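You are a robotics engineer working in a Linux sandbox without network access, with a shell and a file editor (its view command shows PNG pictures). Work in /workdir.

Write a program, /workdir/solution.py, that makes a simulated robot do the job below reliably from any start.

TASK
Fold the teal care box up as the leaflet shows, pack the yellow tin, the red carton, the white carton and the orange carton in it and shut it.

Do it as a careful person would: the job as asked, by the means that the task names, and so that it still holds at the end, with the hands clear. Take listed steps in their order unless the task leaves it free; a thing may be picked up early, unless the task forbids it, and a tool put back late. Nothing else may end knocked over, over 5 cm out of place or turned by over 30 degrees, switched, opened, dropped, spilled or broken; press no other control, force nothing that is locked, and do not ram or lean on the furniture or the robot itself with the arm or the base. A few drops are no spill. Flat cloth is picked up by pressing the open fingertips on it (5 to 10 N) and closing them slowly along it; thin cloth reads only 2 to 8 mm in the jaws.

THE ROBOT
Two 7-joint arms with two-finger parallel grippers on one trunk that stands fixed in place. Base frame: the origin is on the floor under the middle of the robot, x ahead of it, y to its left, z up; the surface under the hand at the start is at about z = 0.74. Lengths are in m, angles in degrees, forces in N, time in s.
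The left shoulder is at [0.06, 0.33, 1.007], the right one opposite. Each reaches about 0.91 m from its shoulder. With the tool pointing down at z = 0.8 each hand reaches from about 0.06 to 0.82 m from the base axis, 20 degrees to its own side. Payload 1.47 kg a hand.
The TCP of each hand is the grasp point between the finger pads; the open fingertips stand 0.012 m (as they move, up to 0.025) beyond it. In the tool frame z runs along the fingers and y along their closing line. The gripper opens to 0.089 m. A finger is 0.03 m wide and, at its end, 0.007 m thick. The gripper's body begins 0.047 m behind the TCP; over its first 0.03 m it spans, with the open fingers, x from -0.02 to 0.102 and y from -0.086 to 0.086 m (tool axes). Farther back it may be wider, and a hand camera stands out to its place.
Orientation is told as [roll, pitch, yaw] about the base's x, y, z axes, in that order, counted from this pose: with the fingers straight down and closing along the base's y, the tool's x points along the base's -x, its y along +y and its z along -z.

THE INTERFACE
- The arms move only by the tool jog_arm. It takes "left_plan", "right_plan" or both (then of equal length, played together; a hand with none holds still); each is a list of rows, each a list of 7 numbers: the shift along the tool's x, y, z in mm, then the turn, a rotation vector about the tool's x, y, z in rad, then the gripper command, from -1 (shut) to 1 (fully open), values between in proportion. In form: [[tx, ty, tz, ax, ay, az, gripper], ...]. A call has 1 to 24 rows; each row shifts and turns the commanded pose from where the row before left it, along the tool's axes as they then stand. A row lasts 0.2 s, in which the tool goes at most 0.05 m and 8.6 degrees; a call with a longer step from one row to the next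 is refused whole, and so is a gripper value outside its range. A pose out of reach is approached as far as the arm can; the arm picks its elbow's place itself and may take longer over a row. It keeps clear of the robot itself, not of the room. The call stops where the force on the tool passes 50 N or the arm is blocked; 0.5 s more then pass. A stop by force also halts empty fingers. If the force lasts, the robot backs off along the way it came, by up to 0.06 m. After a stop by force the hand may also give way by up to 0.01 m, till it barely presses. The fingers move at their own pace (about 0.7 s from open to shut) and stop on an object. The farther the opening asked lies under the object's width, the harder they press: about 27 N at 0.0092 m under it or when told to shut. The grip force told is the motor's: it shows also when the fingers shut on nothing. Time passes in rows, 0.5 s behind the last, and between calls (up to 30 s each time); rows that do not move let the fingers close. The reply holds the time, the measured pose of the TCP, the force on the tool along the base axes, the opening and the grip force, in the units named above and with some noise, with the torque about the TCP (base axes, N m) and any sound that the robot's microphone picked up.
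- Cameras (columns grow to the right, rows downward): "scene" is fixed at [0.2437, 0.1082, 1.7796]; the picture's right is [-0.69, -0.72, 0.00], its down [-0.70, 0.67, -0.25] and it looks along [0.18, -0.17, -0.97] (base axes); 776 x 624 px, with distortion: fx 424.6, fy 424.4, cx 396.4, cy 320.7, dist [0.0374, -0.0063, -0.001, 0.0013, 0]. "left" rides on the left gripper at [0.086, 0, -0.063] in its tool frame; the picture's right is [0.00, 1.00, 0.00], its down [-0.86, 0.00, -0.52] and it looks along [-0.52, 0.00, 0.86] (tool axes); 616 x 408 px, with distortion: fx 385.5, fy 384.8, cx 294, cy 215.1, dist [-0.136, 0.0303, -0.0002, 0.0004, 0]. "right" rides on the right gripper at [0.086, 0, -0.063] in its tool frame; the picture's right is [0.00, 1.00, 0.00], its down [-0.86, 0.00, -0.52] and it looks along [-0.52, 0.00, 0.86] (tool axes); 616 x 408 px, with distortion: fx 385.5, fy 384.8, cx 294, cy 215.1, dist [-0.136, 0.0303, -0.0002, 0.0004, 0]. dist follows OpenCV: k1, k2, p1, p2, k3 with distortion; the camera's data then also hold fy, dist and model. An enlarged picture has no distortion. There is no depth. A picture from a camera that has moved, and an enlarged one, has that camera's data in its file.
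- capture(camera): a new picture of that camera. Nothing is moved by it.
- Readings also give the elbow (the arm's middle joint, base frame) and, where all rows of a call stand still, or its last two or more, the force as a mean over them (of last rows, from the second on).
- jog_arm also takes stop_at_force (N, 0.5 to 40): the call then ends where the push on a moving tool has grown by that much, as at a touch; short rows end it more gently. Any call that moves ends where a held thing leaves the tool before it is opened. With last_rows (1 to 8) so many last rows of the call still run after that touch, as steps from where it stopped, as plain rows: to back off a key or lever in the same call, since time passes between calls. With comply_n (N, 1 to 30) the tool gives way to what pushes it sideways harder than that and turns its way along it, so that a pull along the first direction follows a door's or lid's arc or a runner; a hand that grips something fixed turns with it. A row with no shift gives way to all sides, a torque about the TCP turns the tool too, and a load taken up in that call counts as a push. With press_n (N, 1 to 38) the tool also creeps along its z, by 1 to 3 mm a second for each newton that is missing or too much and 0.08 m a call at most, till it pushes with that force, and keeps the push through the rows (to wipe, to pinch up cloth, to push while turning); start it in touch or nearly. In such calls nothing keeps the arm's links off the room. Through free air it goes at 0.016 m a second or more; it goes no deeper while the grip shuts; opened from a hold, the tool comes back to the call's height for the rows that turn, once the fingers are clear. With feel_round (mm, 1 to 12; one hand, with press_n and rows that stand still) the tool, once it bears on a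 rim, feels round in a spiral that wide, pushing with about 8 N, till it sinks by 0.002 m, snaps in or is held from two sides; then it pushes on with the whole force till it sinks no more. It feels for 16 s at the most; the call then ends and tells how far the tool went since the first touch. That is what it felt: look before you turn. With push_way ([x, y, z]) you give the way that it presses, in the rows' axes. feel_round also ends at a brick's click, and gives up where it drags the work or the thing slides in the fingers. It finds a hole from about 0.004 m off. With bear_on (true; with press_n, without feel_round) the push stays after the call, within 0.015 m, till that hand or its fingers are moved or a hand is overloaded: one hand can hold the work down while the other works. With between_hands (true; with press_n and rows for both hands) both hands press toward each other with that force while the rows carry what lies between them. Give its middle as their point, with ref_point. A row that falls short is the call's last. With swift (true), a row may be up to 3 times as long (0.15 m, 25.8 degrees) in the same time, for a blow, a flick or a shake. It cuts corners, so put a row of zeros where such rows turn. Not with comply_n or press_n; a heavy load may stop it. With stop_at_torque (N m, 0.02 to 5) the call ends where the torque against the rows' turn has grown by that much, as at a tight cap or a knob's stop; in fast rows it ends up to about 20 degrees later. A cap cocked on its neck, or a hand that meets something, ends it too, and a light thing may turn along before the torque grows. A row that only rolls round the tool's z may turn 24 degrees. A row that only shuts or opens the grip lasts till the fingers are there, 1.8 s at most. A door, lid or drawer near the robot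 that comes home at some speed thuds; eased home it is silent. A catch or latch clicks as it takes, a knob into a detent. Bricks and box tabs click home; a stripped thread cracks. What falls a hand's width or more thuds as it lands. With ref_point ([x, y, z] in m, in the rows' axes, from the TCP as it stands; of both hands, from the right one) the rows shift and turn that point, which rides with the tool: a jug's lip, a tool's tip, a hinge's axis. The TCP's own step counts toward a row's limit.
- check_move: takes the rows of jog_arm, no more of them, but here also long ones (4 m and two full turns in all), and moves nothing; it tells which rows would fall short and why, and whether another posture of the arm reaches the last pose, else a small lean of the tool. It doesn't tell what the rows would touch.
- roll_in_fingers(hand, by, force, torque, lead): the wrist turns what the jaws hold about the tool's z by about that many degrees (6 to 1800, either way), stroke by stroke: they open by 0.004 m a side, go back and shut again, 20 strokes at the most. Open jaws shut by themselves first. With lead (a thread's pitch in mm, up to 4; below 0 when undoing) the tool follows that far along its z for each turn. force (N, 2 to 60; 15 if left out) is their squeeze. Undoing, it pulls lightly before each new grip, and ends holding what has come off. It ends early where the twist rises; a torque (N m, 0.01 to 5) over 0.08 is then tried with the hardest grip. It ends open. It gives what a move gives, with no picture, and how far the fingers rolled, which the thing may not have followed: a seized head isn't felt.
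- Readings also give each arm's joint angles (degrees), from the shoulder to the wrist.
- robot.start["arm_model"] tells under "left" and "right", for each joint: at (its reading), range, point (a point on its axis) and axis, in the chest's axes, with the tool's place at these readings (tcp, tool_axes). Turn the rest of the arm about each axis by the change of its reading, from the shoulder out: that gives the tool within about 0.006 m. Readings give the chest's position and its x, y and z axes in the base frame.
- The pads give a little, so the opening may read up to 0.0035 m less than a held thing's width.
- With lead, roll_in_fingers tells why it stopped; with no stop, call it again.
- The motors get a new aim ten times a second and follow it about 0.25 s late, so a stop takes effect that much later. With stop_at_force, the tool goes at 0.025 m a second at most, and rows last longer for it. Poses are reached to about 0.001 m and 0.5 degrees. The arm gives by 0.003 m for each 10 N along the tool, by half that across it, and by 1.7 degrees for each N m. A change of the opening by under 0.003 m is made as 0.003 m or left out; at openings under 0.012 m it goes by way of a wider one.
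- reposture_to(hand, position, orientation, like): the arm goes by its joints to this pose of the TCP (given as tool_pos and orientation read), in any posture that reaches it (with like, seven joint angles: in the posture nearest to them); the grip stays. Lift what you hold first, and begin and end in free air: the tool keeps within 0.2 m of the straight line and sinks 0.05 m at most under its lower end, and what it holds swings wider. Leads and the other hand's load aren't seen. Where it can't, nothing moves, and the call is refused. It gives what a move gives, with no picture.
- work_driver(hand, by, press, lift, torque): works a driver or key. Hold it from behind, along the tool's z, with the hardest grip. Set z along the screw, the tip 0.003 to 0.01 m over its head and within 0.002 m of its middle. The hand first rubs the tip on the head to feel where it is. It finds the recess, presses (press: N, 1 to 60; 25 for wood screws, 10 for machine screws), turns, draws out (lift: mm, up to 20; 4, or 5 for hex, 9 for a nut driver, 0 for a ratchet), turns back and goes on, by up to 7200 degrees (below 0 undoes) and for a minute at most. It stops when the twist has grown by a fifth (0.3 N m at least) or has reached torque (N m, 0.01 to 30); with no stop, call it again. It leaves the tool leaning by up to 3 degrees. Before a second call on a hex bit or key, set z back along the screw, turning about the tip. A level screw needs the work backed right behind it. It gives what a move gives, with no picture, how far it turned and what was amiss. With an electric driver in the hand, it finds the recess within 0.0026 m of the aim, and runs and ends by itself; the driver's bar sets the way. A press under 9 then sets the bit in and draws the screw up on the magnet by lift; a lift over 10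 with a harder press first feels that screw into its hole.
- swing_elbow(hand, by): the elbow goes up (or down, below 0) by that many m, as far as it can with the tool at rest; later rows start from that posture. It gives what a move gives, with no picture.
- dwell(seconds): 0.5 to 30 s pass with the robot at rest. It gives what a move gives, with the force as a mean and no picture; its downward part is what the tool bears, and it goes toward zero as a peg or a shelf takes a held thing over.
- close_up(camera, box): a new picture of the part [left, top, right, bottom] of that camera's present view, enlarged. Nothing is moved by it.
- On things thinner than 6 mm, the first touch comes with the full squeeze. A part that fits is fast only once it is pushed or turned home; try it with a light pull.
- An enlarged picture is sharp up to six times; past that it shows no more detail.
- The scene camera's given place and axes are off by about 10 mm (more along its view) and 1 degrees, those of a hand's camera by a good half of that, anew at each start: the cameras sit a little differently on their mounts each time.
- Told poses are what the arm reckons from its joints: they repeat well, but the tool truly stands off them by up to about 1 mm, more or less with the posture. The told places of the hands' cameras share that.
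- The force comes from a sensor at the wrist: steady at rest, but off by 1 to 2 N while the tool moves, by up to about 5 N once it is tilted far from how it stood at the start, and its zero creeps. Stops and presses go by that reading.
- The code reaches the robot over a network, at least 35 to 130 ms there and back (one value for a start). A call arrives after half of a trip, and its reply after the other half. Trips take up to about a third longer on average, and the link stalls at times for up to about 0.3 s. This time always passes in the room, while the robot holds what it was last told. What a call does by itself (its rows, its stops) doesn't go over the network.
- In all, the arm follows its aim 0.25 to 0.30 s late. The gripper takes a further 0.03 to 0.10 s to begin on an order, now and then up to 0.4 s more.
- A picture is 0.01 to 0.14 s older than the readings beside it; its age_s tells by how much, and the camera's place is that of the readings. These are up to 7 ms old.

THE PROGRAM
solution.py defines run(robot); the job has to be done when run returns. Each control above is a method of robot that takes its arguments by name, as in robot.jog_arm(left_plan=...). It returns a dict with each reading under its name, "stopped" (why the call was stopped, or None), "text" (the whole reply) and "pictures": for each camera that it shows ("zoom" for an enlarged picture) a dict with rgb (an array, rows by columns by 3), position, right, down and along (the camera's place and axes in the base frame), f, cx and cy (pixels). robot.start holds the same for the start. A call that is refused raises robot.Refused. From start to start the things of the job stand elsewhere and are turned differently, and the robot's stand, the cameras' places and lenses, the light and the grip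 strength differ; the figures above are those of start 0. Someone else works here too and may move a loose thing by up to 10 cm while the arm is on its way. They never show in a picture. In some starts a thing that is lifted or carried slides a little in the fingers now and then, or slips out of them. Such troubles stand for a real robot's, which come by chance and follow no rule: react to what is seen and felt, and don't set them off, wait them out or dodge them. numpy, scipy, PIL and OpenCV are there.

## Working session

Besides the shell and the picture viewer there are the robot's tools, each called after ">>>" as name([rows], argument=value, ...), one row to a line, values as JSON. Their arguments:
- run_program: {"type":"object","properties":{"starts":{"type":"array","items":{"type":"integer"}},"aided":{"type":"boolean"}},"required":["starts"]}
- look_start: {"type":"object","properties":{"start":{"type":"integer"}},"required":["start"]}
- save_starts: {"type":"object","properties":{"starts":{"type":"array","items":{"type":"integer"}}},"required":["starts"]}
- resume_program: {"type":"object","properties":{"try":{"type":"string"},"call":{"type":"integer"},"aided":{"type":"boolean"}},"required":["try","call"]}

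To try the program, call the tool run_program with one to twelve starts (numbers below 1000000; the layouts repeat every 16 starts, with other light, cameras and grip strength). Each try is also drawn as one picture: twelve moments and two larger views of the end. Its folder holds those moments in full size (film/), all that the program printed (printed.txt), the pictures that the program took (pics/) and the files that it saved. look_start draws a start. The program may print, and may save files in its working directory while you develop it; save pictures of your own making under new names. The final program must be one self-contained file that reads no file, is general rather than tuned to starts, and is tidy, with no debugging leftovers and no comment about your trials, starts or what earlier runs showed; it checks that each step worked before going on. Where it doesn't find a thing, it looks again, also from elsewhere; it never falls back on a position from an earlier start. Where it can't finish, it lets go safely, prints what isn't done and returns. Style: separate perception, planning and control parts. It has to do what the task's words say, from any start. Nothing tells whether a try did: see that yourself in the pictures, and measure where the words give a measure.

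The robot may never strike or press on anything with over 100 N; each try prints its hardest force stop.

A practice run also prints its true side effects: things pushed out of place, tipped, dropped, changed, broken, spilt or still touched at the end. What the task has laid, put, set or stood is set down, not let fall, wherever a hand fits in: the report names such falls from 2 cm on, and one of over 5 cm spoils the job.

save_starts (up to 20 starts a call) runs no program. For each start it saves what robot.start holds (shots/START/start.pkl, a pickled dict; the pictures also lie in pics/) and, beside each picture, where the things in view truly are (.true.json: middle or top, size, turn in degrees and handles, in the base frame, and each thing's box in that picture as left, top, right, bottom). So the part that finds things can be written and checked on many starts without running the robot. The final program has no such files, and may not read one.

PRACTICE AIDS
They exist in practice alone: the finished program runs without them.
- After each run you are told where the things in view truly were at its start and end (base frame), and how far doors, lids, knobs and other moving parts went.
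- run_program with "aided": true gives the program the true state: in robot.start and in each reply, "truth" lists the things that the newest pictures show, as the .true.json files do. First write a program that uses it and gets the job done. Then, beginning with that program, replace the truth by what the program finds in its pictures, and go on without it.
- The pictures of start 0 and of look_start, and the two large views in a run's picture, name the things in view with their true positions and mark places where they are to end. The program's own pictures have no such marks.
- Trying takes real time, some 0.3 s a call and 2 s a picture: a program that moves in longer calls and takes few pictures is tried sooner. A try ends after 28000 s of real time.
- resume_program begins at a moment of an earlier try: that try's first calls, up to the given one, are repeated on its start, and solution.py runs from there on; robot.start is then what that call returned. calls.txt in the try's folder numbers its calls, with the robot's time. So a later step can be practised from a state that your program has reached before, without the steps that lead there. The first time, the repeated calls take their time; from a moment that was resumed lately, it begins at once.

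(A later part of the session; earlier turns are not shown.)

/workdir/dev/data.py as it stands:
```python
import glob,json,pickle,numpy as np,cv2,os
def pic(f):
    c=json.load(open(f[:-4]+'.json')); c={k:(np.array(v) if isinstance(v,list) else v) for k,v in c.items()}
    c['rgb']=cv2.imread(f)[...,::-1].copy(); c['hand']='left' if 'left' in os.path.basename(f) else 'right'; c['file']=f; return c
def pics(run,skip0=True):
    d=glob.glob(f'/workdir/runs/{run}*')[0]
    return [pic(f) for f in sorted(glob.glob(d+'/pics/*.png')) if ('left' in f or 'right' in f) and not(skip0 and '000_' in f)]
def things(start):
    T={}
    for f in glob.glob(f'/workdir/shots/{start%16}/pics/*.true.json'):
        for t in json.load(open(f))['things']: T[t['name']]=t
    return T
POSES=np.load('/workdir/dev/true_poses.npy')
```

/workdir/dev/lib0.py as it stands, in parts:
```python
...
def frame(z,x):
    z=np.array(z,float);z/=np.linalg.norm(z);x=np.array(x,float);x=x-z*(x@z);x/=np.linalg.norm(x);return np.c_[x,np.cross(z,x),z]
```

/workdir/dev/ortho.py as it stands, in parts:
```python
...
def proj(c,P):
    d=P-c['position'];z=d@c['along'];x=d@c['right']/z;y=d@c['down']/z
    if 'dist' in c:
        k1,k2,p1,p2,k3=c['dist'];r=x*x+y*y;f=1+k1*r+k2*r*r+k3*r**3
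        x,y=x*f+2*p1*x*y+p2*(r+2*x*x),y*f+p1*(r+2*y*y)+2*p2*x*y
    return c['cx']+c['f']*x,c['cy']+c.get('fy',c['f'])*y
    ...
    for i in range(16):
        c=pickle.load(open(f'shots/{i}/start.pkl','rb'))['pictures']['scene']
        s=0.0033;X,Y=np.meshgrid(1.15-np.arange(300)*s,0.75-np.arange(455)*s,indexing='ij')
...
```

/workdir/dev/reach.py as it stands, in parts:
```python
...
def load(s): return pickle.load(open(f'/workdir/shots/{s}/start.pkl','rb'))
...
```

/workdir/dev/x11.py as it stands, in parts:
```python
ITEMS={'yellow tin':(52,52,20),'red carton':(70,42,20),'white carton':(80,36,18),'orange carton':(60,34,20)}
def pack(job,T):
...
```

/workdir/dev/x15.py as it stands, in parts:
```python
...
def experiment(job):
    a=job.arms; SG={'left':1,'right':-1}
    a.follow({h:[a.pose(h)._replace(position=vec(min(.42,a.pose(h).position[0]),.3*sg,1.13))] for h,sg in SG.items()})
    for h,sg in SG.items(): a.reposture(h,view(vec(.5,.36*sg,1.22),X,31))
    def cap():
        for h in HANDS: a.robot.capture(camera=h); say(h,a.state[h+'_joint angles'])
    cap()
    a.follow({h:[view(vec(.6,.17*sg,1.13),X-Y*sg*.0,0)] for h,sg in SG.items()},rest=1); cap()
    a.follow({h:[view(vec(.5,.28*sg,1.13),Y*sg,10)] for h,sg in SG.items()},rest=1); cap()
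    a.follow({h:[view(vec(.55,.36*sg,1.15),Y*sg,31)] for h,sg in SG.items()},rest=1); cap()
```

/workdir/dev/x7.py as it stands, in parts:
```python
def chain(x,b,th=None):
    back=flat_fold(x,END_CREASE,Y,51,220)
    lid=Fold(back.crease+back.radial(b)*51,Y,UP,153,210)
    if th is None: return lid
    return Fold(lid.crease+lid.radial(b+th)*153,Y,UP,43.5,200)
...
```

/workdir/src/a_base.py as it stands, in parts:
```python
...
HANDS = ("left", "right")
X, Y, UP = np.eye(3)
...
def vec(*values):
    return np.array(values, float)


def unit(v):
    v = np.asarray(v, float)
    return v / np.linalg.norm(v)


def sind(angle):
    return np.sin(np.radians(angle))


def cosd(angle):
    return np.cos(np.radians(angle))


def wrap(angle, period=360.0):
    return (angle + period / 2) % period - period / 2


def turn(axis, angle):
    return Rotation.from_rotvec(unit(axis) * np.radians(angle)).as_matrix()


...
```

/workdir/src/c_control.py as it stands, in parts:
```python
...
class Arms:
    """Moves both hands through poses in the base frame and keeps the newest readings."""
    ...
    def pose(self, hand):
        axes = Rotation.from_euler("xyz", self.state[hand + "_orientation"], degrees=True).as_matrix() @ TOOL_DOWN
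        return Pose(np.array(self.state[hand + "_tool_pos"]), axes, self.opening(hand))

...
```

View /tmp/a.png

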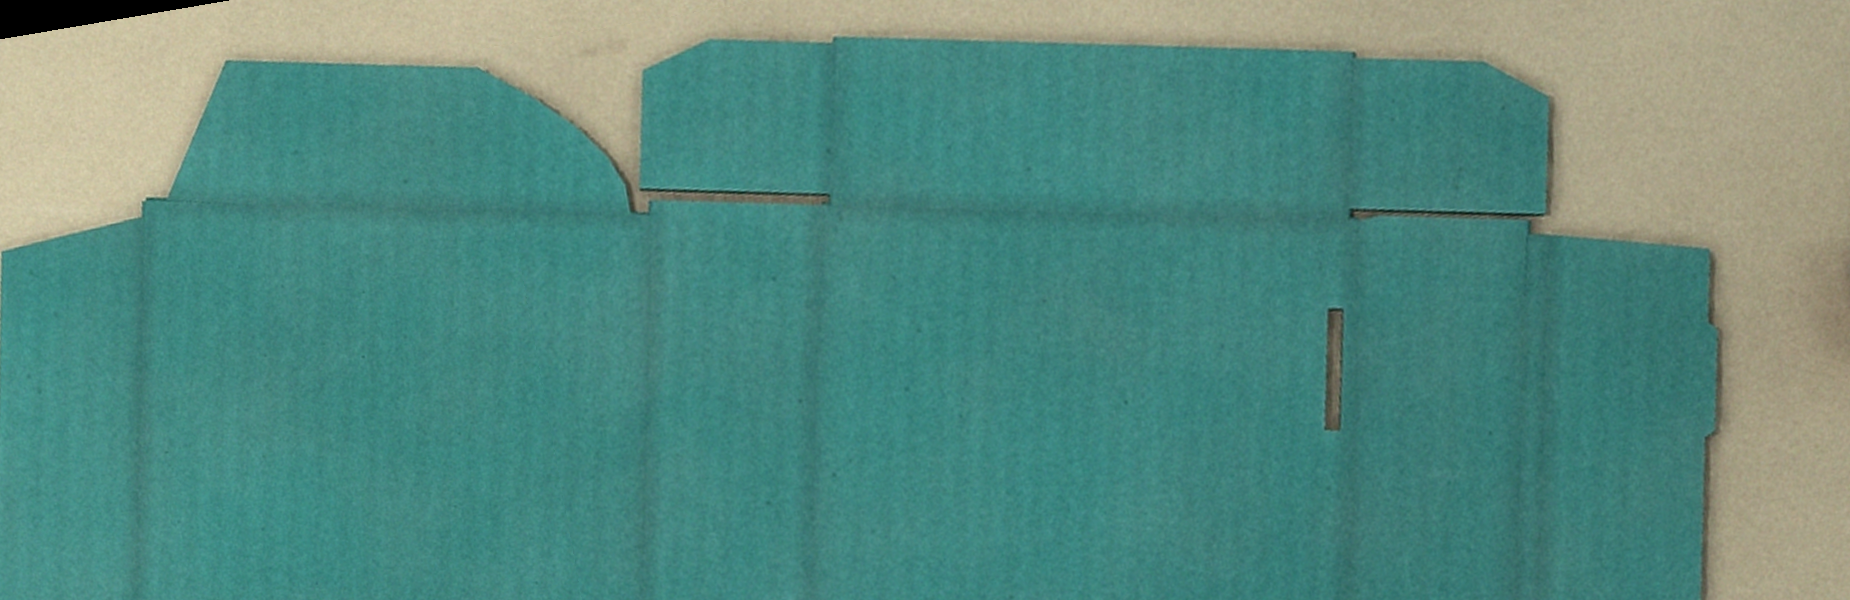

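```bash
cd /workdir; cat > src/b_perception.py <<'E'


# ---------------------------------------------------------------------------------------------------------------
# Perception
# ---------------------------------------------------------------------------------------------------------------
# A tint tells how much a pixel looks like a thing, from its colour as a multiple of the table's: 1 or more on
# the thing, 0 or less elsewhere.

def teal(r, g, b):
    return np.minimum(g - r, 1.3 * b - 0.65 * (r + g)) / 0.25


def yellow(r, g, b):
    return (g - 0.6 * b - 0.4 - 0.5 * np.maximum(0, r - g - 0.25)) / 0.3


def red(r, g, b):
    return np.minimum(r - g, r - 3 * g + 2 * b) / 0.3


def orange(r, g, b):
    return np.minimum(r - 1.25 * g + 0.25 * b, 2 * (g - b)) / 0.22


def white(r, g, b):
    return np.minimum(b - 0.7 * r - 0.3, r - 0.5) / 0.22


def bare(r, g, b):
    return np.minimum(2 - np.hypot(r - g, b - g) / (0.06 * g + 0.005), (g - 0.35) / 0.1)


class Shape:
    """A thing as it is looked for: its outline (mm, anticlockwise), the height of its top and its tint.

    `foot` is how far down its sides show the same tint; `shows` picks the stretches of the outline to go by.
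    """

    def __init__(self, outline, top, tint, foot=None, period=360.0, shows=None):
        self.outline, self.top, self.tint, self.period = np.array(outline, float), top, tint, period
        self.foot = top if foot is None else foot
        spacing = min(6.0, np.ptp(self.outline, axis=0).min() / 12)
        points, normals = [], []
        for begin, end in zip(self.outline, np.roll(self.outline, -1, axis=0)):
            length, way = np.linalg.norm(end - begin), unit(end - begin)
            for along in np.linspace(0, length, int(max(0, length - 2) / spacing) + 2)[1:-1]:
                if shows is None or shows(*(begin + way * along)):
                    points.append([*(begin + way * along), 0])
                    normals.append([way[1], -way[0], 0])
        self.points, self.normals = np.array(points), np.array(normals)


def mirrored(half):
    return half + [(-x, y) for x, y in reversed(half)]


def rectangle(length, width):
    return mirrored([(length / 2, -width / 2), (length / 2, width / 2)])


def circle(radius):
    return [(radius * cosd(angle), radius * sind(angle)) for angle in range(0, 360, 10)]


BLANK_OUTLINE = mirrored([
    (39, -188.7), (42, -191.7), (70, -191.7), (73, -188.7), (94.5, -188.7), (97.5, -135.4), (142.5, -135.4),
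    (151.5, -115.4), (151.5, -78.2), (152.6, -78), (152.6, 78), (151.5, 78.2), (151.5, 115.4), (142.5, 135.4),
    (99, 135.4), (99, 139.4), (106.8, 141.5), (113.8, 146.1), (122.5, 155.2), (131.9, 169.7), (140.3, 186.7),
    (140.6, 263), (98.6, 280.3), (98.6, 285), (92, 286), (80, 329)])
BLANK = Shape(BLANK_OUTLINE, 3, teal, shows=lambda x, y: not (abs(x) < 112 and 130 < y < 146))

Item = namedtuple("Item", "name length width height shape")
RED = Item("red carton", 70, 42, 20, Shape(rectangle(70, 42), 20, red, 0, 180))
TIN = Item("yellow tin", 52, 52, 20, Shape(circle(24.5), 20, yellow, period=1))
WHITE = Item("white carton", 80, 36, 18, Shape(rectangle(80, 36), 18, white, period=180))
ORANGE = Item("orange carton", 60, 34, 20, Shape(rectangle(60, 34), 20, orange, 0, 180))
ITEMS = (RED, TIN, WHITE, ORANGE)

# Where a thing lies: the origin of its outline (m, base frame) and its turn about the vertical.
Place = namedtuple("Place", "origin yaw")


def laid(points, place):
    """Points of a shape (mm) in the base frame."""
    return place.origin + points @ turn(UP, place.yaw).T / 1000


class Picture:
    """A hand camera's picture, its colours as multiples of the table's."""

    def __init__(self, data, hand, cast):
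        self.hand = hand
        self.told = np.array(data["position"]), np.column_stack([data["right"], data["down"], data["along"]])
        self.position, self.axes = self.told
        self.lens = data["f"], data.get("fy", data["f"]), data["cx"], data["cy"], *data.get("dist", [0] * 5)
        colour = cv2.GaussianBlur(np.asarray(data["rgb"], np.float32), (0, 0), 0.8) / cast.astype(np.float32)
        pixels = colour[::4, ::4].reshape(-1, 3)
        table = pixels[(np.ptp(pixels, axis=1) < 0.08 * pixels[:, 1]) & (pixels[:, 1] > 60), 1]
        self.colour = colour / np.float32(np.median(table) if len(table) > 300 else 130)

    def mounted(self, error):
        """The camera's position and axes, given how it sits off its told place (mm and degrees, its own axes)."""
        position, axes = self.told
        return position + axes @ error[:3] / 1000, axes @ Rotation.from_rotvec(np.radians(error[3:])).as_matrix()

    def sample(self, points):
        """The colours at a 2-d array of points in the base frame, not a number outside the picture."""
        fx, fy, cx, cy, k1, k2, p1, p2, k3 = self.lens
        local = (points - self.position) @ self.axes
        x, y = np.moveaxis(local[..., :2] / np.maximum(local[..., 2:], 1e-3), -1, 0).clip(-1.5, 1.5)
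        square = x * x + y * y
        scale = 1 + square * (k1 + square * (k2 + square * k3))
        column = cx + fx * (x * scale + 2 * p1 * x * y + p2 * (square + 2 * x * x))
        row = cy + fy * (y * scale + 2 * p2 * x * y + p1 * (square + 2 * y * y))
        return cv2.remap(self.colour, np.float32(column), np.float32(row), cv2.INTER_LINEAR,
                         borderValue=(np.nan,) * 3)

    def tint(self, tint, points):
        """A tint at points, and whether they show: the robot's black fingers hide what is behind them."""
        colours = self.sample(points)
        return np.nan_to_num(tint(*np.moveaxis(colours, -1, 0))), np.nan_to_num(colours).max(axis=-1) > 0.42

    def edges(self, shape, place, reach):
        """Looks for a shape's outline within `reach` mm of where it is expected.

        Gives, for each point of it that is in view: the point (shape's frame), its normal, the ray to the edge found
        (camera's axes) and whether one was found.
        """
        normals = shape.normals @ turn(UP, place.yaw).T
        facing = ((self.position - laid(shape.points, place)) * normals).sum(axis=1) > 0
        points = shape.points + np.outer(np.where(facing, shape.foot, shape.top), UP)
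        offsets = np.arange(-reach - 4, reach + 4.1, 0.5)
        lines = laid(points, place)[:, None] + normals[:, None] * offsets[:, None] / 1000
        level, shows = self.tint(shape.tint, lines)
        inside, outside = level[:, :-16], level[:, 16:]
        plausible = shows[:, :-16] & shows[:, 16:] & (inside > 0.45) & (outside < np.minimum(0.6 * inside, inside - 0.4))
        fall = level[:, 5:-11] - level[:, 11:-5]
        best = np.argmax(fall * plausible * (1 - 0.4 * np.abs(offsets[8:-8]) / reach), axis=1)
        rows = np.arange(len(points))
        near = np.clip(best[:, None] + np.arange(-3, 4), 0, fall.shape[1] - 1)
        weights = np.maximum(fall[rows[:, None], near] - 0.5 * fall[rows, best][:, None], 1e-6)
        offset = (weights * offsets[8:-8][near]).sum(axis=1) / weights.sum(axis=1)
        rays = (laid(points, place) + normals * offset[:, None] / 1000 - self.position) @ self.axes
        middle = len(offsets) // 2
        in_view = shows[:, middle - 8] & shows[:, middle + 8]
        found = plausible[rows, best] & (fall[rows, best] > 0.2)
        return points[in_view], shape.normals[in_view], rays[in_view], found[in_view]


def tint_map(pictures, tint, centre, half, cell, height):
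    """A tint on a level square grid (x by y), 0 to 1, not a number where no picture shows it; and the grid."""
    steps = np.arange(-int(half / cell), int(half / cell) + 1) * cell
    grid = np.dstack(np.meshgrid(centre[0] + steps, centre[1] + steps, [height], indexing="ij"))
    total, count = np.zeros(grid.shape[:2]), np.zeros(grid.shape[:2])
    for picture in pictures:
        level, shows = picture.tint(tint, grid)
        total += level.clip(0, 1) * shows
        count += shows
    return np.where(count > 0, total / np.maximum(count, 1), np.nan), grid


def search(pictures, shape, centre, half, level):
    """The best few places for a shape within a square round a centre, by the contrast of its tint with its surroundings."""
    radius = np.linalg.norm(shape.outline, axis=1).max()
    cell = float(np.clip(radius / 50, 3, 6))
    size = int((radius + 20) / cell)
    tints, grid = tint_map(pictures, shape.tint, centre, half + size * cell / 1000, cell / 1000, level + shape.top / 1000)
    tints = np.nan_to_num(tints, nan=0.4).astype(np.float32)
    scores, yaws = [], np.arange(0, shape.period, np.degrees(2.2 * cell / radius))
    for yaw in yaws:
        body = np.zeros((2 * size + 1,) * 2, np.uint8)
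        corners = shape.outline @ turn(UP, yaw)[:2, :2].T / cell + size
        cv2.fillPoly(body, [np.int32(corners[:, ::-1] * 16)], 1, shift=4)
        ring = cv2.dilate(body, cv2.getStructuringElement(cv2.MORPH_ELLIPSE, (9, 9))) - body
        scores.append(cv2.matchTemplate(tints, np.float32(body / body.sum() - ring / ring.sum()), cv2.TM_CCORR))
    best, turns, places = np.max(scores, axis=0), np.argmax(scores, axis=0), []
    while len(places) < 3 and best.max() > 0.3:
        i, j = np.unravel_index(np.argmax(best), best.shape)
        places.append(Place(vec(*grid[i + size, j + size, :2], level), yaws[turns[i, j]]))
        cv2.circle(best, (int(j), int(i)), int(radius / cell), 0, -1)
    return places


def misses(edges, place, position, axes):
    """How far (mm) the edges found lie outside the outline of a shape at that place."""
    points, normals, rays, _ = edges
    points, rays = laid(points, place), rays @ axes.T
    seen = position + rays * ((points[:, 2] - position[2]) / rays[:, 2])[:, None]
    return ((seen - points) * (normals @ turn(UP, place.yaw).T)).sum(axis=1) * 1000


def shifted(place, by):
    return Place(place.origin + vec(by[0], by[1], 0) / 1000, place.yaw + by[2])


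def fit(pictures, shape, place, reaches=(12, 6, 3), share=0.55):
    """Fits a shape's outline to the pictures, beginning at a place. Gives None unless they bear it out."""
    for reach in reaches:
        edges = [picture.edges(shape, place, reach) for picture in pictures]
        found = np.concatenate([e[3] for e in edges])

        def residuals(by):
            gaps = [misses(e, shifted(place, by), p.position, p.axes) for p, e in zip(pictures, edges)]
            return np.r_[np.concatenate(gaps) * found, by * vec(0.02, 0.02, 0.02 if shape.period > 1 else 10)]

        result = least_squares(residuals, np.zeros(3), loss="cauchy", f_scale=reach / 4, diff_step=1e-3, max_nfev=15)
        place = shifted(place, result.x)
    good = found & (np.abs(result.fun[:-3]) < 2.0)
    normals = np.concatenate([e[1] for e in edges])[good, :2]
    firm = good.sum() > share * len(good) and np.linalg.eigvalsh(normals.T @ normals)[0] > 6
    return place if firm else None


def calibrate(pictures, place):
    """Finds how the hand cameras truly sit, from pictures of the flat blank out of several directions."""
    errors = np.zeros((len(HANDS), 6))
    for reach in (20, 12, 6, 3, 3):
        edges = [picture.edges(BLANK, place, reach) for picture in pictures]

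        def residuals(values):
            mounts = dict(zip(HANDS, values[3:].reshape(-1, 6)))
            gaps = [misses(e, shifted(place, values), *p.mounted(mounts[p.hand])) * e[3] for p, e in zip(pictures, edges)]
            return np.r_[np.concatenate(gaps), values[3:] * np.tile([0.3] * 3 + [3.0] * 3, len(HANDS)) * reach / 12]

        result = least_squares(residuals, np.r_[0, 0, 0, errors.ravel()], loss="cauchy", f_scale=reach / 3, max_nfev=12)
        place, errors = shifted(place, result.x), result.x[3:].reshape(-1, 6)
        for picture in pictures:
            picture.position, picture.axes = picture.mounted(errors[HANDS.index(picture.hand)])
    return place, dict(zip(HANDS, errors))


def colour_cast(images):
    """The table's colour as a camera shows it, green being 1: the commonest light, nearly grey colour."""
    pixels = np.concatenate([cv2.resize(np.float32(image), None, fx=0.2, fy=0.2, interpolation=cv2.INTER_AREA).reshape(-1, 3)
                             for image in images])
    ratios = pixels[pixels[:, 1] > 60]
    ratios = ratios / ratios[:, 1:2]
    cast = vec(1.05, 1.0, 0.87)
    for tolerance in (0.3, 0.15, 0.06):
        cast = np.median(ratios[np.abs(ratios - cast).max(axis=1) < tolerance], axis=0)
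    return cast


def table_edge(pictures, level):
    """The x of the table's front edge."""
    tints, grid = tint_map(pictures, bare, (0.45, 0.0), 0.5, 0.002, level)
    rise = np.nansum(tints[3:] - tints[:-3], axis=1)
    return grid[np.argmax(rise * (grid[3:, 0, 0] < 0.65)), 0, 0] + 0.003
E
cat > dev/t1.py <<'E'
import sys,time; sys.path.insert(0,'/workdir/dev')
from data import *
exec(''.join(open(f).read() for f in sorted(glob.glob('/workdir/src/*.py'))))
np.set_printoptions(precision=1,suppress=True,linewidth=170)
def survey(run,use=None):
    D=pics(run); D=D if use is None else [D[i] for i in use]
    cast={h:colour_cast([d['rgb'] for d in D if d['hand']==h]) for h in HANDS}
    return [Picture(d,d['hand'],cast[d['hand']]) for d in D]
if __name__=='__main__':
  for s in range(16,24):
    T=things(s); tp=POSES[s%16]; t0=time.time()
    P=survey(f'059_start{s}',eval(sys.argv[1]))
    c=search(P,BLANK,(.55,0),.35,.74); t1=time.time()
    pl,err=calibrate(P,c[0]); t2=time.time()
    d=lambda pl:np.r_[(pl.origin[:2]-tp[:2])*1000,wrap(pl.yaw-np.degrees(tp[2]))]
    out=f'{s} coarse {d(c[0])} cal {d(pl)} L{err["left"]} R{err["right"]} edge {table_edge(P,.74):.3f}\n     '
    for it in ITEMS:
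        cs=search(P[:2],it.shape,(.58,0),.65,.74); f=[fit(P[:2],it.shape,x) for x in cs]; t=T[it.name]
        out+=f' {it.name[:3]} '+','.join('-' if p is None else str(np.r_[(p.origin[:2]-t['centre'][:2])*1000,wrap(p.yaw-t['yaw'],it.shape.period)]) for p in f)
    print(out,f't {t1-t0:.1f} {t2-t1:.1f} {time.time()-t2:.1f}')
E
python3 dev/t1.py None
```

```text
Traceback (most recent call last):
  File "/workdir/dev/t1.py", line 18, in <module>
    cs=search(P[:2],it.shape,(.58,0),.65,.74); f=[fit(P[:2],it.shape,x) for x in cs]; t=T[it.name]
                                                  ~~~^^^^^^^^^^^^^^^^^^
  File "<string>", line 301, in fit
  File "<string>", line 231, in edges
ValueError: matmul: Input operand 1 has a mismatch in its core dimension 0, with gufunc signature (n?,k),(k,m?)->(n?,m?) (size 3 is different from 0)
```

```bash
cd /workdir; sed -i 's/int(max(0, length - 2) \/ spacing) + 2)/round(max(0, length - 1.5) \/ spacing) + 2)/' src/b_perception.py; python3 dev/t1.py None
```

```text
16 coarse [-0.1 -1.6  0.3] cal [-0.7  0.9  0.1] L[-4.4 -3.2 -1.5 -0.6 -0.  -0.3] R[-7.7  0.6 -9.6 -0.1 -0.2 -0.7] edge 0.299
      red [-2.2  0.7  0.3] yel [-1.8 -1.  -0. ] whi [-0.6 -0.3  0.1],-,- ora [-1.5  0.5  0. ] t 0.4 0.2 0.6
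17 coarse [-4.4 -1.2  0.1] cal [ 0.5  0.4 -0. ] L[ 2.2 -0.3  8.6  0.   0.4 -0.3] R[-7.4  1.3 -1.6  0.5 -0.2 -0.4] edge 0.399
      red [0.1 1.  0.1] yel [1.8 0.1 0. ] whi [0.6 0.9 0.1],- ora [ 1.6  0.3 -0.6],-,- t 0.4 0.2 0.6
18 coarse [2.8 1.2 0.3] cal [0.5 0.4 0.1] L[-2.7  1.1 -8.1 -0.9 -0.2  0. ] R[-3.4  0.6  1.9  0.4 -0.3  0.1] edge 0.301
      red [0.5 0.4 0.2] yel [0.6 0.7 0. ] whi [-0.3  0.7  0.1],[339.5 317.3 -24.1],- ora [ 1.   1.3 -0.3],- t 0.4 0.2 0.6
19 coarse [ 4.  -1.9 -0.5] cal [0.9 0.4 0.1] L[-7.5 -1.2  3.5  0.   0.4 -0.4] R[-2.7 -0.2  1.5 -0.1  0.5  0. ] edge 0.449
      red [-0.3 -0.2  0.2] yel [-1.2  0.7  0. ] whi [1.1 1.  0.4],- ora [1.3 1.1 0.5] t 0.4 0.2 0.5
20 coarse [ 0.7 -2.9  0.5] cal [ 0.5 -1.2 -0.1] L[ 1.8 -5.2  3.6 -0.1 -0.3 -0.9] R[ 1.   0.8  3.5 -0.   0.1  0. ] edge 0.349
      red [ 1.3 -0.  -0.1] yel [ 0.6 -1.  -0. ] whi [-0.8 -0.6  0.3],- ora [ 0.1 -0.6  0.1] t 0.3 0.2 0.5
21 coarse [3.3 2.4 0.5] cal [-0.5 -0.  -0.1] L[ 0.4  1.8 -2.7 -0.4 -0.   0.1] R[ 6.6  7.8 -0.5 -0.2  0.1  0.5] edge 0.299
      red [ 1.  -0.2 -0.1] yel [ 0.7 -0.1  0. ] whi [-1.3  1.4 -0.2],-,- ora [-1.9 -0.  -0.6] t 0.4 0.2 0.5
22 coarse [7.1 1.2 1.3] cal [-0.4 -0.2  0.1] L[ 7.8 -1.5  3.2  0.   0.2  0.6] R[ 7.   5.2  7.   0.  -0.1 -0.3] edge 0.349
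      red [0.5 0.5 0.3] yel [-0.7  0.7 -0. ] whi [-0.5 -1.1 -0.2],- ora [ 0.4 -0.9  0.1] t 0.3 0.2 0.5
23 coarse [-0.4 -2.6  0.8] cal [-0.3 -0.8  0. ] L[ 3.6 -1.1  6.   0.3  0.2  0.3] R[  1.    2.4 -16.4   0.3   0.6  -0.1] edge 0.399
      red [-0.3 -0.8  0.4] yel [-0.4  0.  -0. ] whi [-0.8 -0.5  0.4],[142.2 303.6 -26.4],- ora [-0.2 -1.1 -0.1] t 0.4 0.2 0.5
```

```bash
cd /workdir; for u in "[0,1,4,5]" "[0,1,2,3,4,5]"; do echo $u; python3 dev/t1.py "$u" | grep coarse | cut -c1-130; done
python3 - <<'E'
import sys; sys.path.insert(0,'dev')
from t1 import *
# outline residuals per model point
R={}
for s in range(16,24):
    P=survey(f'059_start{s}'); pl,err=calibrate(P,search(P,BLANK,(.55,0),.35,.74)[0])
    for p in P:
        e=p.edges(BLANK,pl,4); m=misses(e,pl,p.position,p.axes)
        for q,v,f in zip(e[0],m,e[3]):
            if f: R.setdefault((round(abs(q[0])),round(q[1])),[]).append(v)
print(' '.join(f'{k[0]},{k[1]}:{np.median(v):.1f}' for k,v in sorted(R.items(),key=lambda kv:(kv[0][1],kv[0][0]))[::2]))
E
```

```text
[0,1,4,5]
16 coarse [-0.1 -1.6  0.3] cal [-1.2  1.   0.1] L[-4.  -2.3 -1.8 -0.5 -0.1 -0.4] R[ -6.1   0.9 -10.3  -0.1  -0.3  -0.6] edge 0.297
17 coarse [-4.4 -1.2  0.1] cal [0.1 0.3 0.1] L[ 1.6 -1.7  7.9 -0.2  0.4 -0.3] R[-7.3 -1.  -1.8  0.3 -0.2 -0.5] edge 0.399
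18 coarse [-3.2  1.2  0.3] cal [-0.   0.7 -0.1] L[-1.9  0.8 -8.9 -0.9 -0.3  0.2] R[-1.6  0.7  1.6  0.3 -0.4  0.2] edge 0.299
19 coarse [ 4.  -1.9 -0.5] cal [-0.   0.2  0.2] L[-9.6 -4.8  3.4 -0.4  0.6 -0.3] R[ 0.9  2.5  3.3  0.1  0.1 -0.1] edge 0.449
20 coarse [ 0.7 -2.9  0.5] cal [-0.1 -1.2 -0. ] L[ 1.3 -3.3  3.5  0.1 -0.3 -0.9] R[ 1.4  0.5  3.3 -0.   0.1 -0. ] edge 0.349
21 coarse [3.3 2.4 0.5] cal [-0.5  0.4 -0.3] L[ 0.1  0.2 -2.4 -0.5 -0.   0.3] R[10.4  5.2  1.1 -0.5 -0.4  0.4] edge 0.299
22 coarse [7.1 1.2 1.3] cal [-0.4 -1.   0.3] L[7.  0.3 3.1 0.  0.3 0.5] R[ 8.   2.6  6.9 -0.2 -0.2 -0.6] edge 0.349
23 coarse [-0.4  3.4  0.8] cal [-0.4 -0.6  0. ] L[ 4.8 -0.7  4.   0.3 -0.   0.3] R[  1.6   2.2 -16.7   0.2   0.6  -0. ] edge 0.397
[0,1,2,3,4,5]
16 coarse [-0.1 -1.6  0.3] cal [-0.9  0.9  0.2] L[-3.7 -2.5 -1.7 -0.5 -0.1 -0.4] R[ -8.7   1.3 -10.5   0.   -0.   -0.7] edge 0.299
17 coarse [-4.4 -1.2  0.1] cal [ 0.4  0.3 -0. ] L[ 3.8  0.4  7.2  0.1  0.2 -0.3] R[-8.3  2.2 -2.   0.6 -0.1 -0.4] edge 0.399
18 coarse [-3.2  1.2  0.3] cal [0.3 0.4 0.1] L[-3.2  1.6 -8.4 -0.9 -0.2  0. ] R[-3.5  2.4  1.4  0.5 -0.2  0.1] edge 0.301
19 coarse [ 4.  -1.9 -0.5] cal [ 0.2 -0.1  0.1] L[-7.7 -0.5  3.1  0.1  0.4 -0.3] R[-0.5  1.5  2.5  0.   0.3 -0. ] edge 0.449
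20 coarse [ 0.7 -2.9  0.5] cal [ 0.1 -1.  -0.1] L[ 1.2 -4.   4.  -0.  -0.2 -0.9] R[ 1.   1.7  3.3  0.1  0.1 -0. ] edge 0.349
21 coarse [3.3 2.4 0.5] cal [-0.6 -0.  -0.2] L[ 0.2  1.5 -2.8 -0.4 -0.   0.2] R[ 6.8  8.3 -0.9 -0.2  0.1  0.5] edge 0.299
22 coarse [7.1 1.2 1.3] cal [-0.6 -0.2  0.1] L[ 7.9 -1.1  3.   0.   0.2  0.6] R[ 7.6  5.   7.1  0.  -0.1 -0.3] edge 0.349
23 coarse [-0.4  3.4  0.8] cal [-0.2 -0.6  0. ] L[ 6.1  0.1  3.6  0.4 -0.2  0.2] R[ -0.9   3.1 -17.3   0.3   0.8  -0. ] edge 0.399
48,-192:-0.2 59,-192:-0.2 0,-189:-0.3 11,-189:-0.2 22,-189:-0.3 33,-189:-0.2 84,-189:-0.2 95,-183:0.8 95,-173:1.1 96,-162:1.1 97,-151:0.9 97,-141:1.0 109,-135:2.3 120,-135:2.2 131,-135:2.2 145,-130:-0.2 149,-120:0.0 152,-105:-0.7 152,-94:-0.7 152,-84:-0.7 153,-66:-0.1 153,-55:-0.0 153,-43:-0.0 153,-32:-0.0 153,-20:-0.1 153,-9:-0.0 153,3:-0.0 153,14:-0.0 153,26:-0.0 153,38:-0.0 153,49:-0.0 153,61:-0.0 153,72:-0.0 152,89:-0.6 152,99:-0.6 152,110:-0.6 147,125:-0.3 115,135:0.9 126,135:0.8 137,135:0.7 120,152:-0.1 127,162:-0.1 134,174:-0.1 138,182:-0.1 140,198:-0.1 140,210:-0.1 140,222:-0.1 140,234:-0.1 141,245:-0.2 141,257:-0.2 130,267:-0.6 120,272:-0.7 109,276:-0.7 99,283:-0.3 90,291:0.2 88,302:0.2 84,313:0.2 82,324:0.2 9,329:-0.1 21,329:-0.1 33,329:-0.1 44,329:-0.2 56,329:-0.2 68,329:-0.2
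```

```bash
cd /workdir; python3 - <<'E'
import sys; sys.path.insert(0,'dev')
from t1 import *; from ortho import proj
TT=[]
for i in range(16):
    c=pickle.load(open(f'shots/{i}/start.pkl','rb'))['pictures']['scene']
    s=0.0031;Xg,Yg=np.meshgrid(1.05-np.arange(290)*s,0.74-np.arange(478)*s,indexing='ij')
    u,v=proj(c,np.dstack([Xg,Yg,0*Xg+.74]))
    o=cv2.remap(c['rgb'],u.astype('f4'),v.astype('f4'),cv2.INTER_LINEAR)
    px=lambda P:np.int32(np.c_[(.74-P[:,1])/s,(1.05-P[:,0])/s])
    tp=POSES[i]; pl=Place(vec(tp[0],tp[1],.74),np.degrees(tp[2])); O=np.c_[BLANK.outline,0*BLANK.outline[:,0]]
    cv2.polylines(o,[px(laid(O,pl))],True,(0,255,255),1)
    for it in ITEMS:
        t=things(i)[it.name]; cv2.polylines(o,[px(laid(np.c_[it.shape.outline,0*it.shape.outline[:,0]],Place(vec(*t['centre']),t['yaw'])))],True,(255,255,255),1)
    for x in(0.3,0.5,0.7): cv2.line(o,(0,int((1.05-x)/s)),(478,int((1.05-x)/s)),(255,255,0),1)
    for y in(-.5,0,.5): cv2.line(o,(int((.74-y)/s),0),(int((.74-y)/s),290),(255,255,0),1)
    cv2.putText(o,str(i),(5,25),0,0.8,(255,0,0),2); TT.append(o)
cv2.imwrite('/tmp/a.png',np.vstack([np.hstack(TT[k*4:k*4+4]) for k in range(4)])[...,::-1])
E
```

```text
(no output)
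```

View /tmp/a.png

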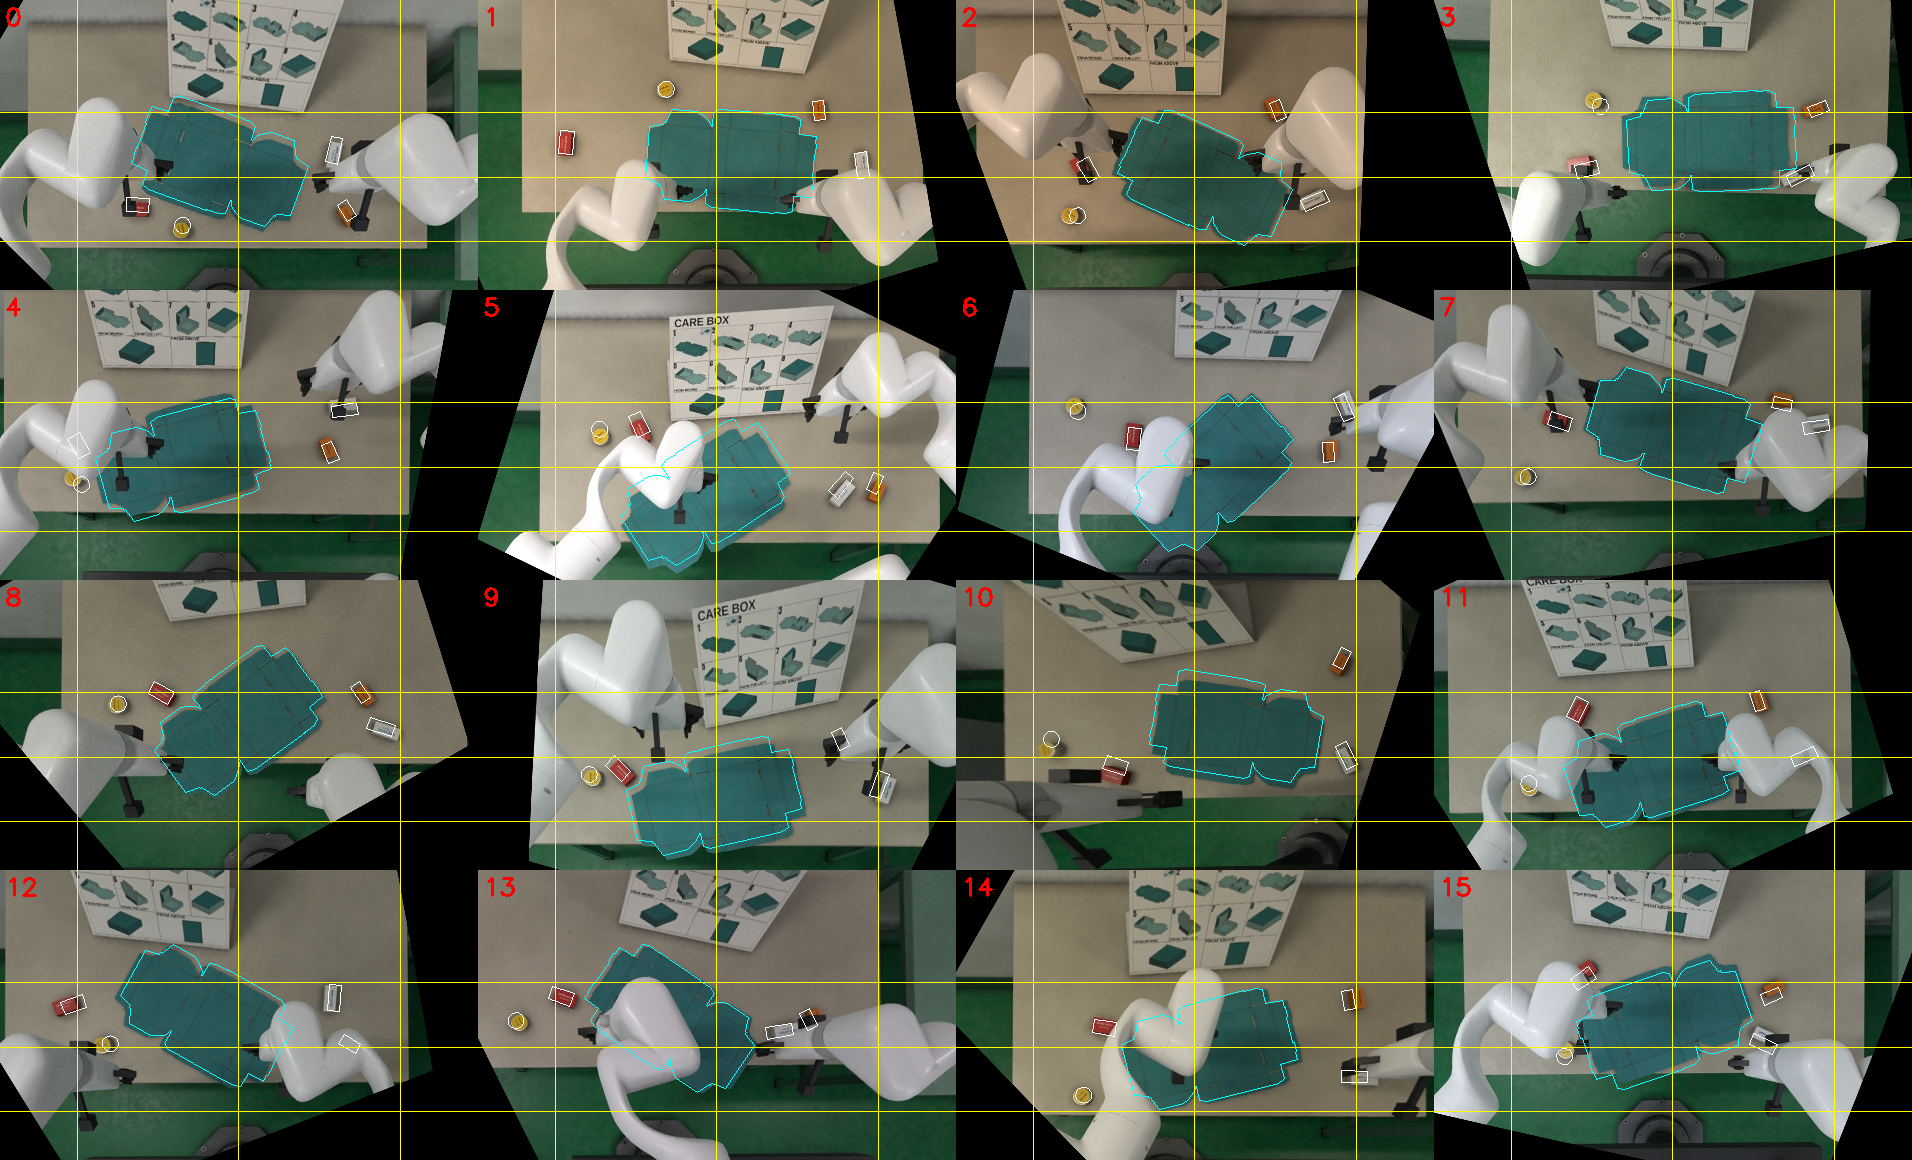

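```bash
cd /workdir; python3 - <<'E'
import sys; sys.path.insert(0,'dev')
from t1 import *
np.set_printoptions(precision=2)
for i in range(16):
    st=pickle.load(open(f'shots/{i}/start.pkl','rb')); o=f'{i:2d}'
    class R: start=st
    a=Arms(R)
    for h in HANDS:
        p=a.pose(h); c=st['pictures'][h]; o+=f" {p.position} {np.round(st[h+'_orientation']).astype(int)} cam{((c['position']-p.position)@p.axes*1000).round().astype(int)} f{c['f']:.0f}"
    T=things(i); o+=' | '
    for it in ITEMS:
        t=np.array(T[it.name]['centre']); sh=vec(.06,.33*np.sign(t[1])); o+=f' {np.linalg.norm(t[:2]-sh):.2f}'
    print(o)
print(a.chain['left'].points[1],np.degrees(a.chain['left'].limits).round().tolist(),np.linalg.norm(a.chain['left'].points[5]-a.chain['left'].tcp))
E
```

```text
 0 [0.45 0.26 1.04] [0 0 0] cam[ 86   0 -63] f386 [ 0.42 -0.19  1.06] [0 0 0] cam[ 86   0 -63] f386 |  0.36 0.33 0.53 0.34
 1 [0.44 0.15 0.99] [0 0 0] cam[ 86   0 -63] f386 [ 0.41 -0.21  1.05] [0 0 0] cam[ 86   0 -63] f386 |  0.56 0.73 0.49 0.65
 2 [0.49 0.21 0.98] [0 0 0] cam[ 86   0 -63] f386 [ 0.42 -0.2   1.06] [0 0 0] cam[ 86   0 -63] f386 |  0.46 0.32 0.37 0.65
 3 [0.45 0.13 1.01] [0 0 0] cam[ 86   0 -63] f386 [ 0.51 -0.42  0.98] [0 0 0] cam[ 86   0 -63] f386 |  0.47 0.67 0.45 0.66
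 4 [0.46 0.27 1.  ] [0 0 0] cam[ 87   1 -63] f386 [ 0.62 -0.2   0.98] [0 0 0] cam[ 86   0 -63] f386 |  0.53 0.42 0.62 0.49
 5 [0.37 0.13 1.08] [0 0 0] cam[ 86   0 -63] f386 [ 0.58 -0.25  1.  ] [0 0 0] cam[ 87   0 -63] f386 |  0.58 0.56 0.39 0.42
 6 [0.45 0.08 1.05] [0 0 0] cam[ 86   0 -63] f386 [ 0.55 -0.34  1.03] [0 0 0] cam[ 84   0 -60] f386 |  0.55 0.61 0.64 0.49
 7 [0.61 0.23 0.98] [0 0 0] cam[ 86  -1 -63] f386 [ 0.42 -0.2   1.03] [0 0 0] cam[ 87   0 -63] f386 |  0.58 0.43 0.58 0.64
 8 [0.45 0.12 1.05] [0 0 0] cam[ 86   0 -63] f386 [ 0.39 -0.25  1.08] [0 0 0] cam[ 86   0 -63] f386 |  0.65 0.61 0.54 0.64
 9 [0.44 0.14 1.07] [0 0 0] cam[ 86   0 -62] f386 [ 0.38 -0.27  1.07] [0 0 0] cam[ 86   0 -63] f386 |  0.41 0.39 0.40 0.50
10 [0.37 0.12 1.08] [0 0 0] cam[ 87   0 -63] f386 [ 0.41 -0.21  1.05] [0 0 0] cam[ 86   0 -63] f386 |  0.42 0.51 0.47 0.76
11 [0.43 0.17 1.03] [0 0 0] cam[ 85   0 -61] f386 [ 0.43 -0.18  1.04] [0 0 0] cam[ 86   0 -63] f386 |  0.59 0.38 0.45 0.62
12 [0.39 0.26 1.08] [0 0 0] cam[ 86   0 -63] f386 [ 0.45 -0.12  1.01] [0 0 0] cam[ 87   0 -63] f386 |  0.60 0.46 0.59 0.45
13 [0.49 0.37 1.05] [0 0 0] cam[ 87   0 -63] f386 [ 0.46 -0.03  0.99] [0 0 0] cam[ 86   0 -63] f386 |  0.62 0.60 0.51 0.53
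14 [0.45 0.12 1.  ] [0 0 0] cam[ 86   0 -63] f386 [ 0.37 -0.27  1.08] [0 0 0] cam[ 86   0 -63] f386 |  0.50 0.29 0.39 0.60
15 [0.56 0.23 0.98] [0 0 0] cam[ 86   0 -63] f386 [ 0.43 -0.16  1.02] [0 0 0] cam[ 86   0 -63] f386 |  0.66 0.41 0.45 0.60
[0.06 0.33 1.01] [[-175.0, 175.0], [-116.0, 118.0], [-175.0, 175.0], [-3.0, 181.0], [-175.0, 175.0], [-95.0, 178.0], [-175.0, 175.0]] 0.25826486585359604
```

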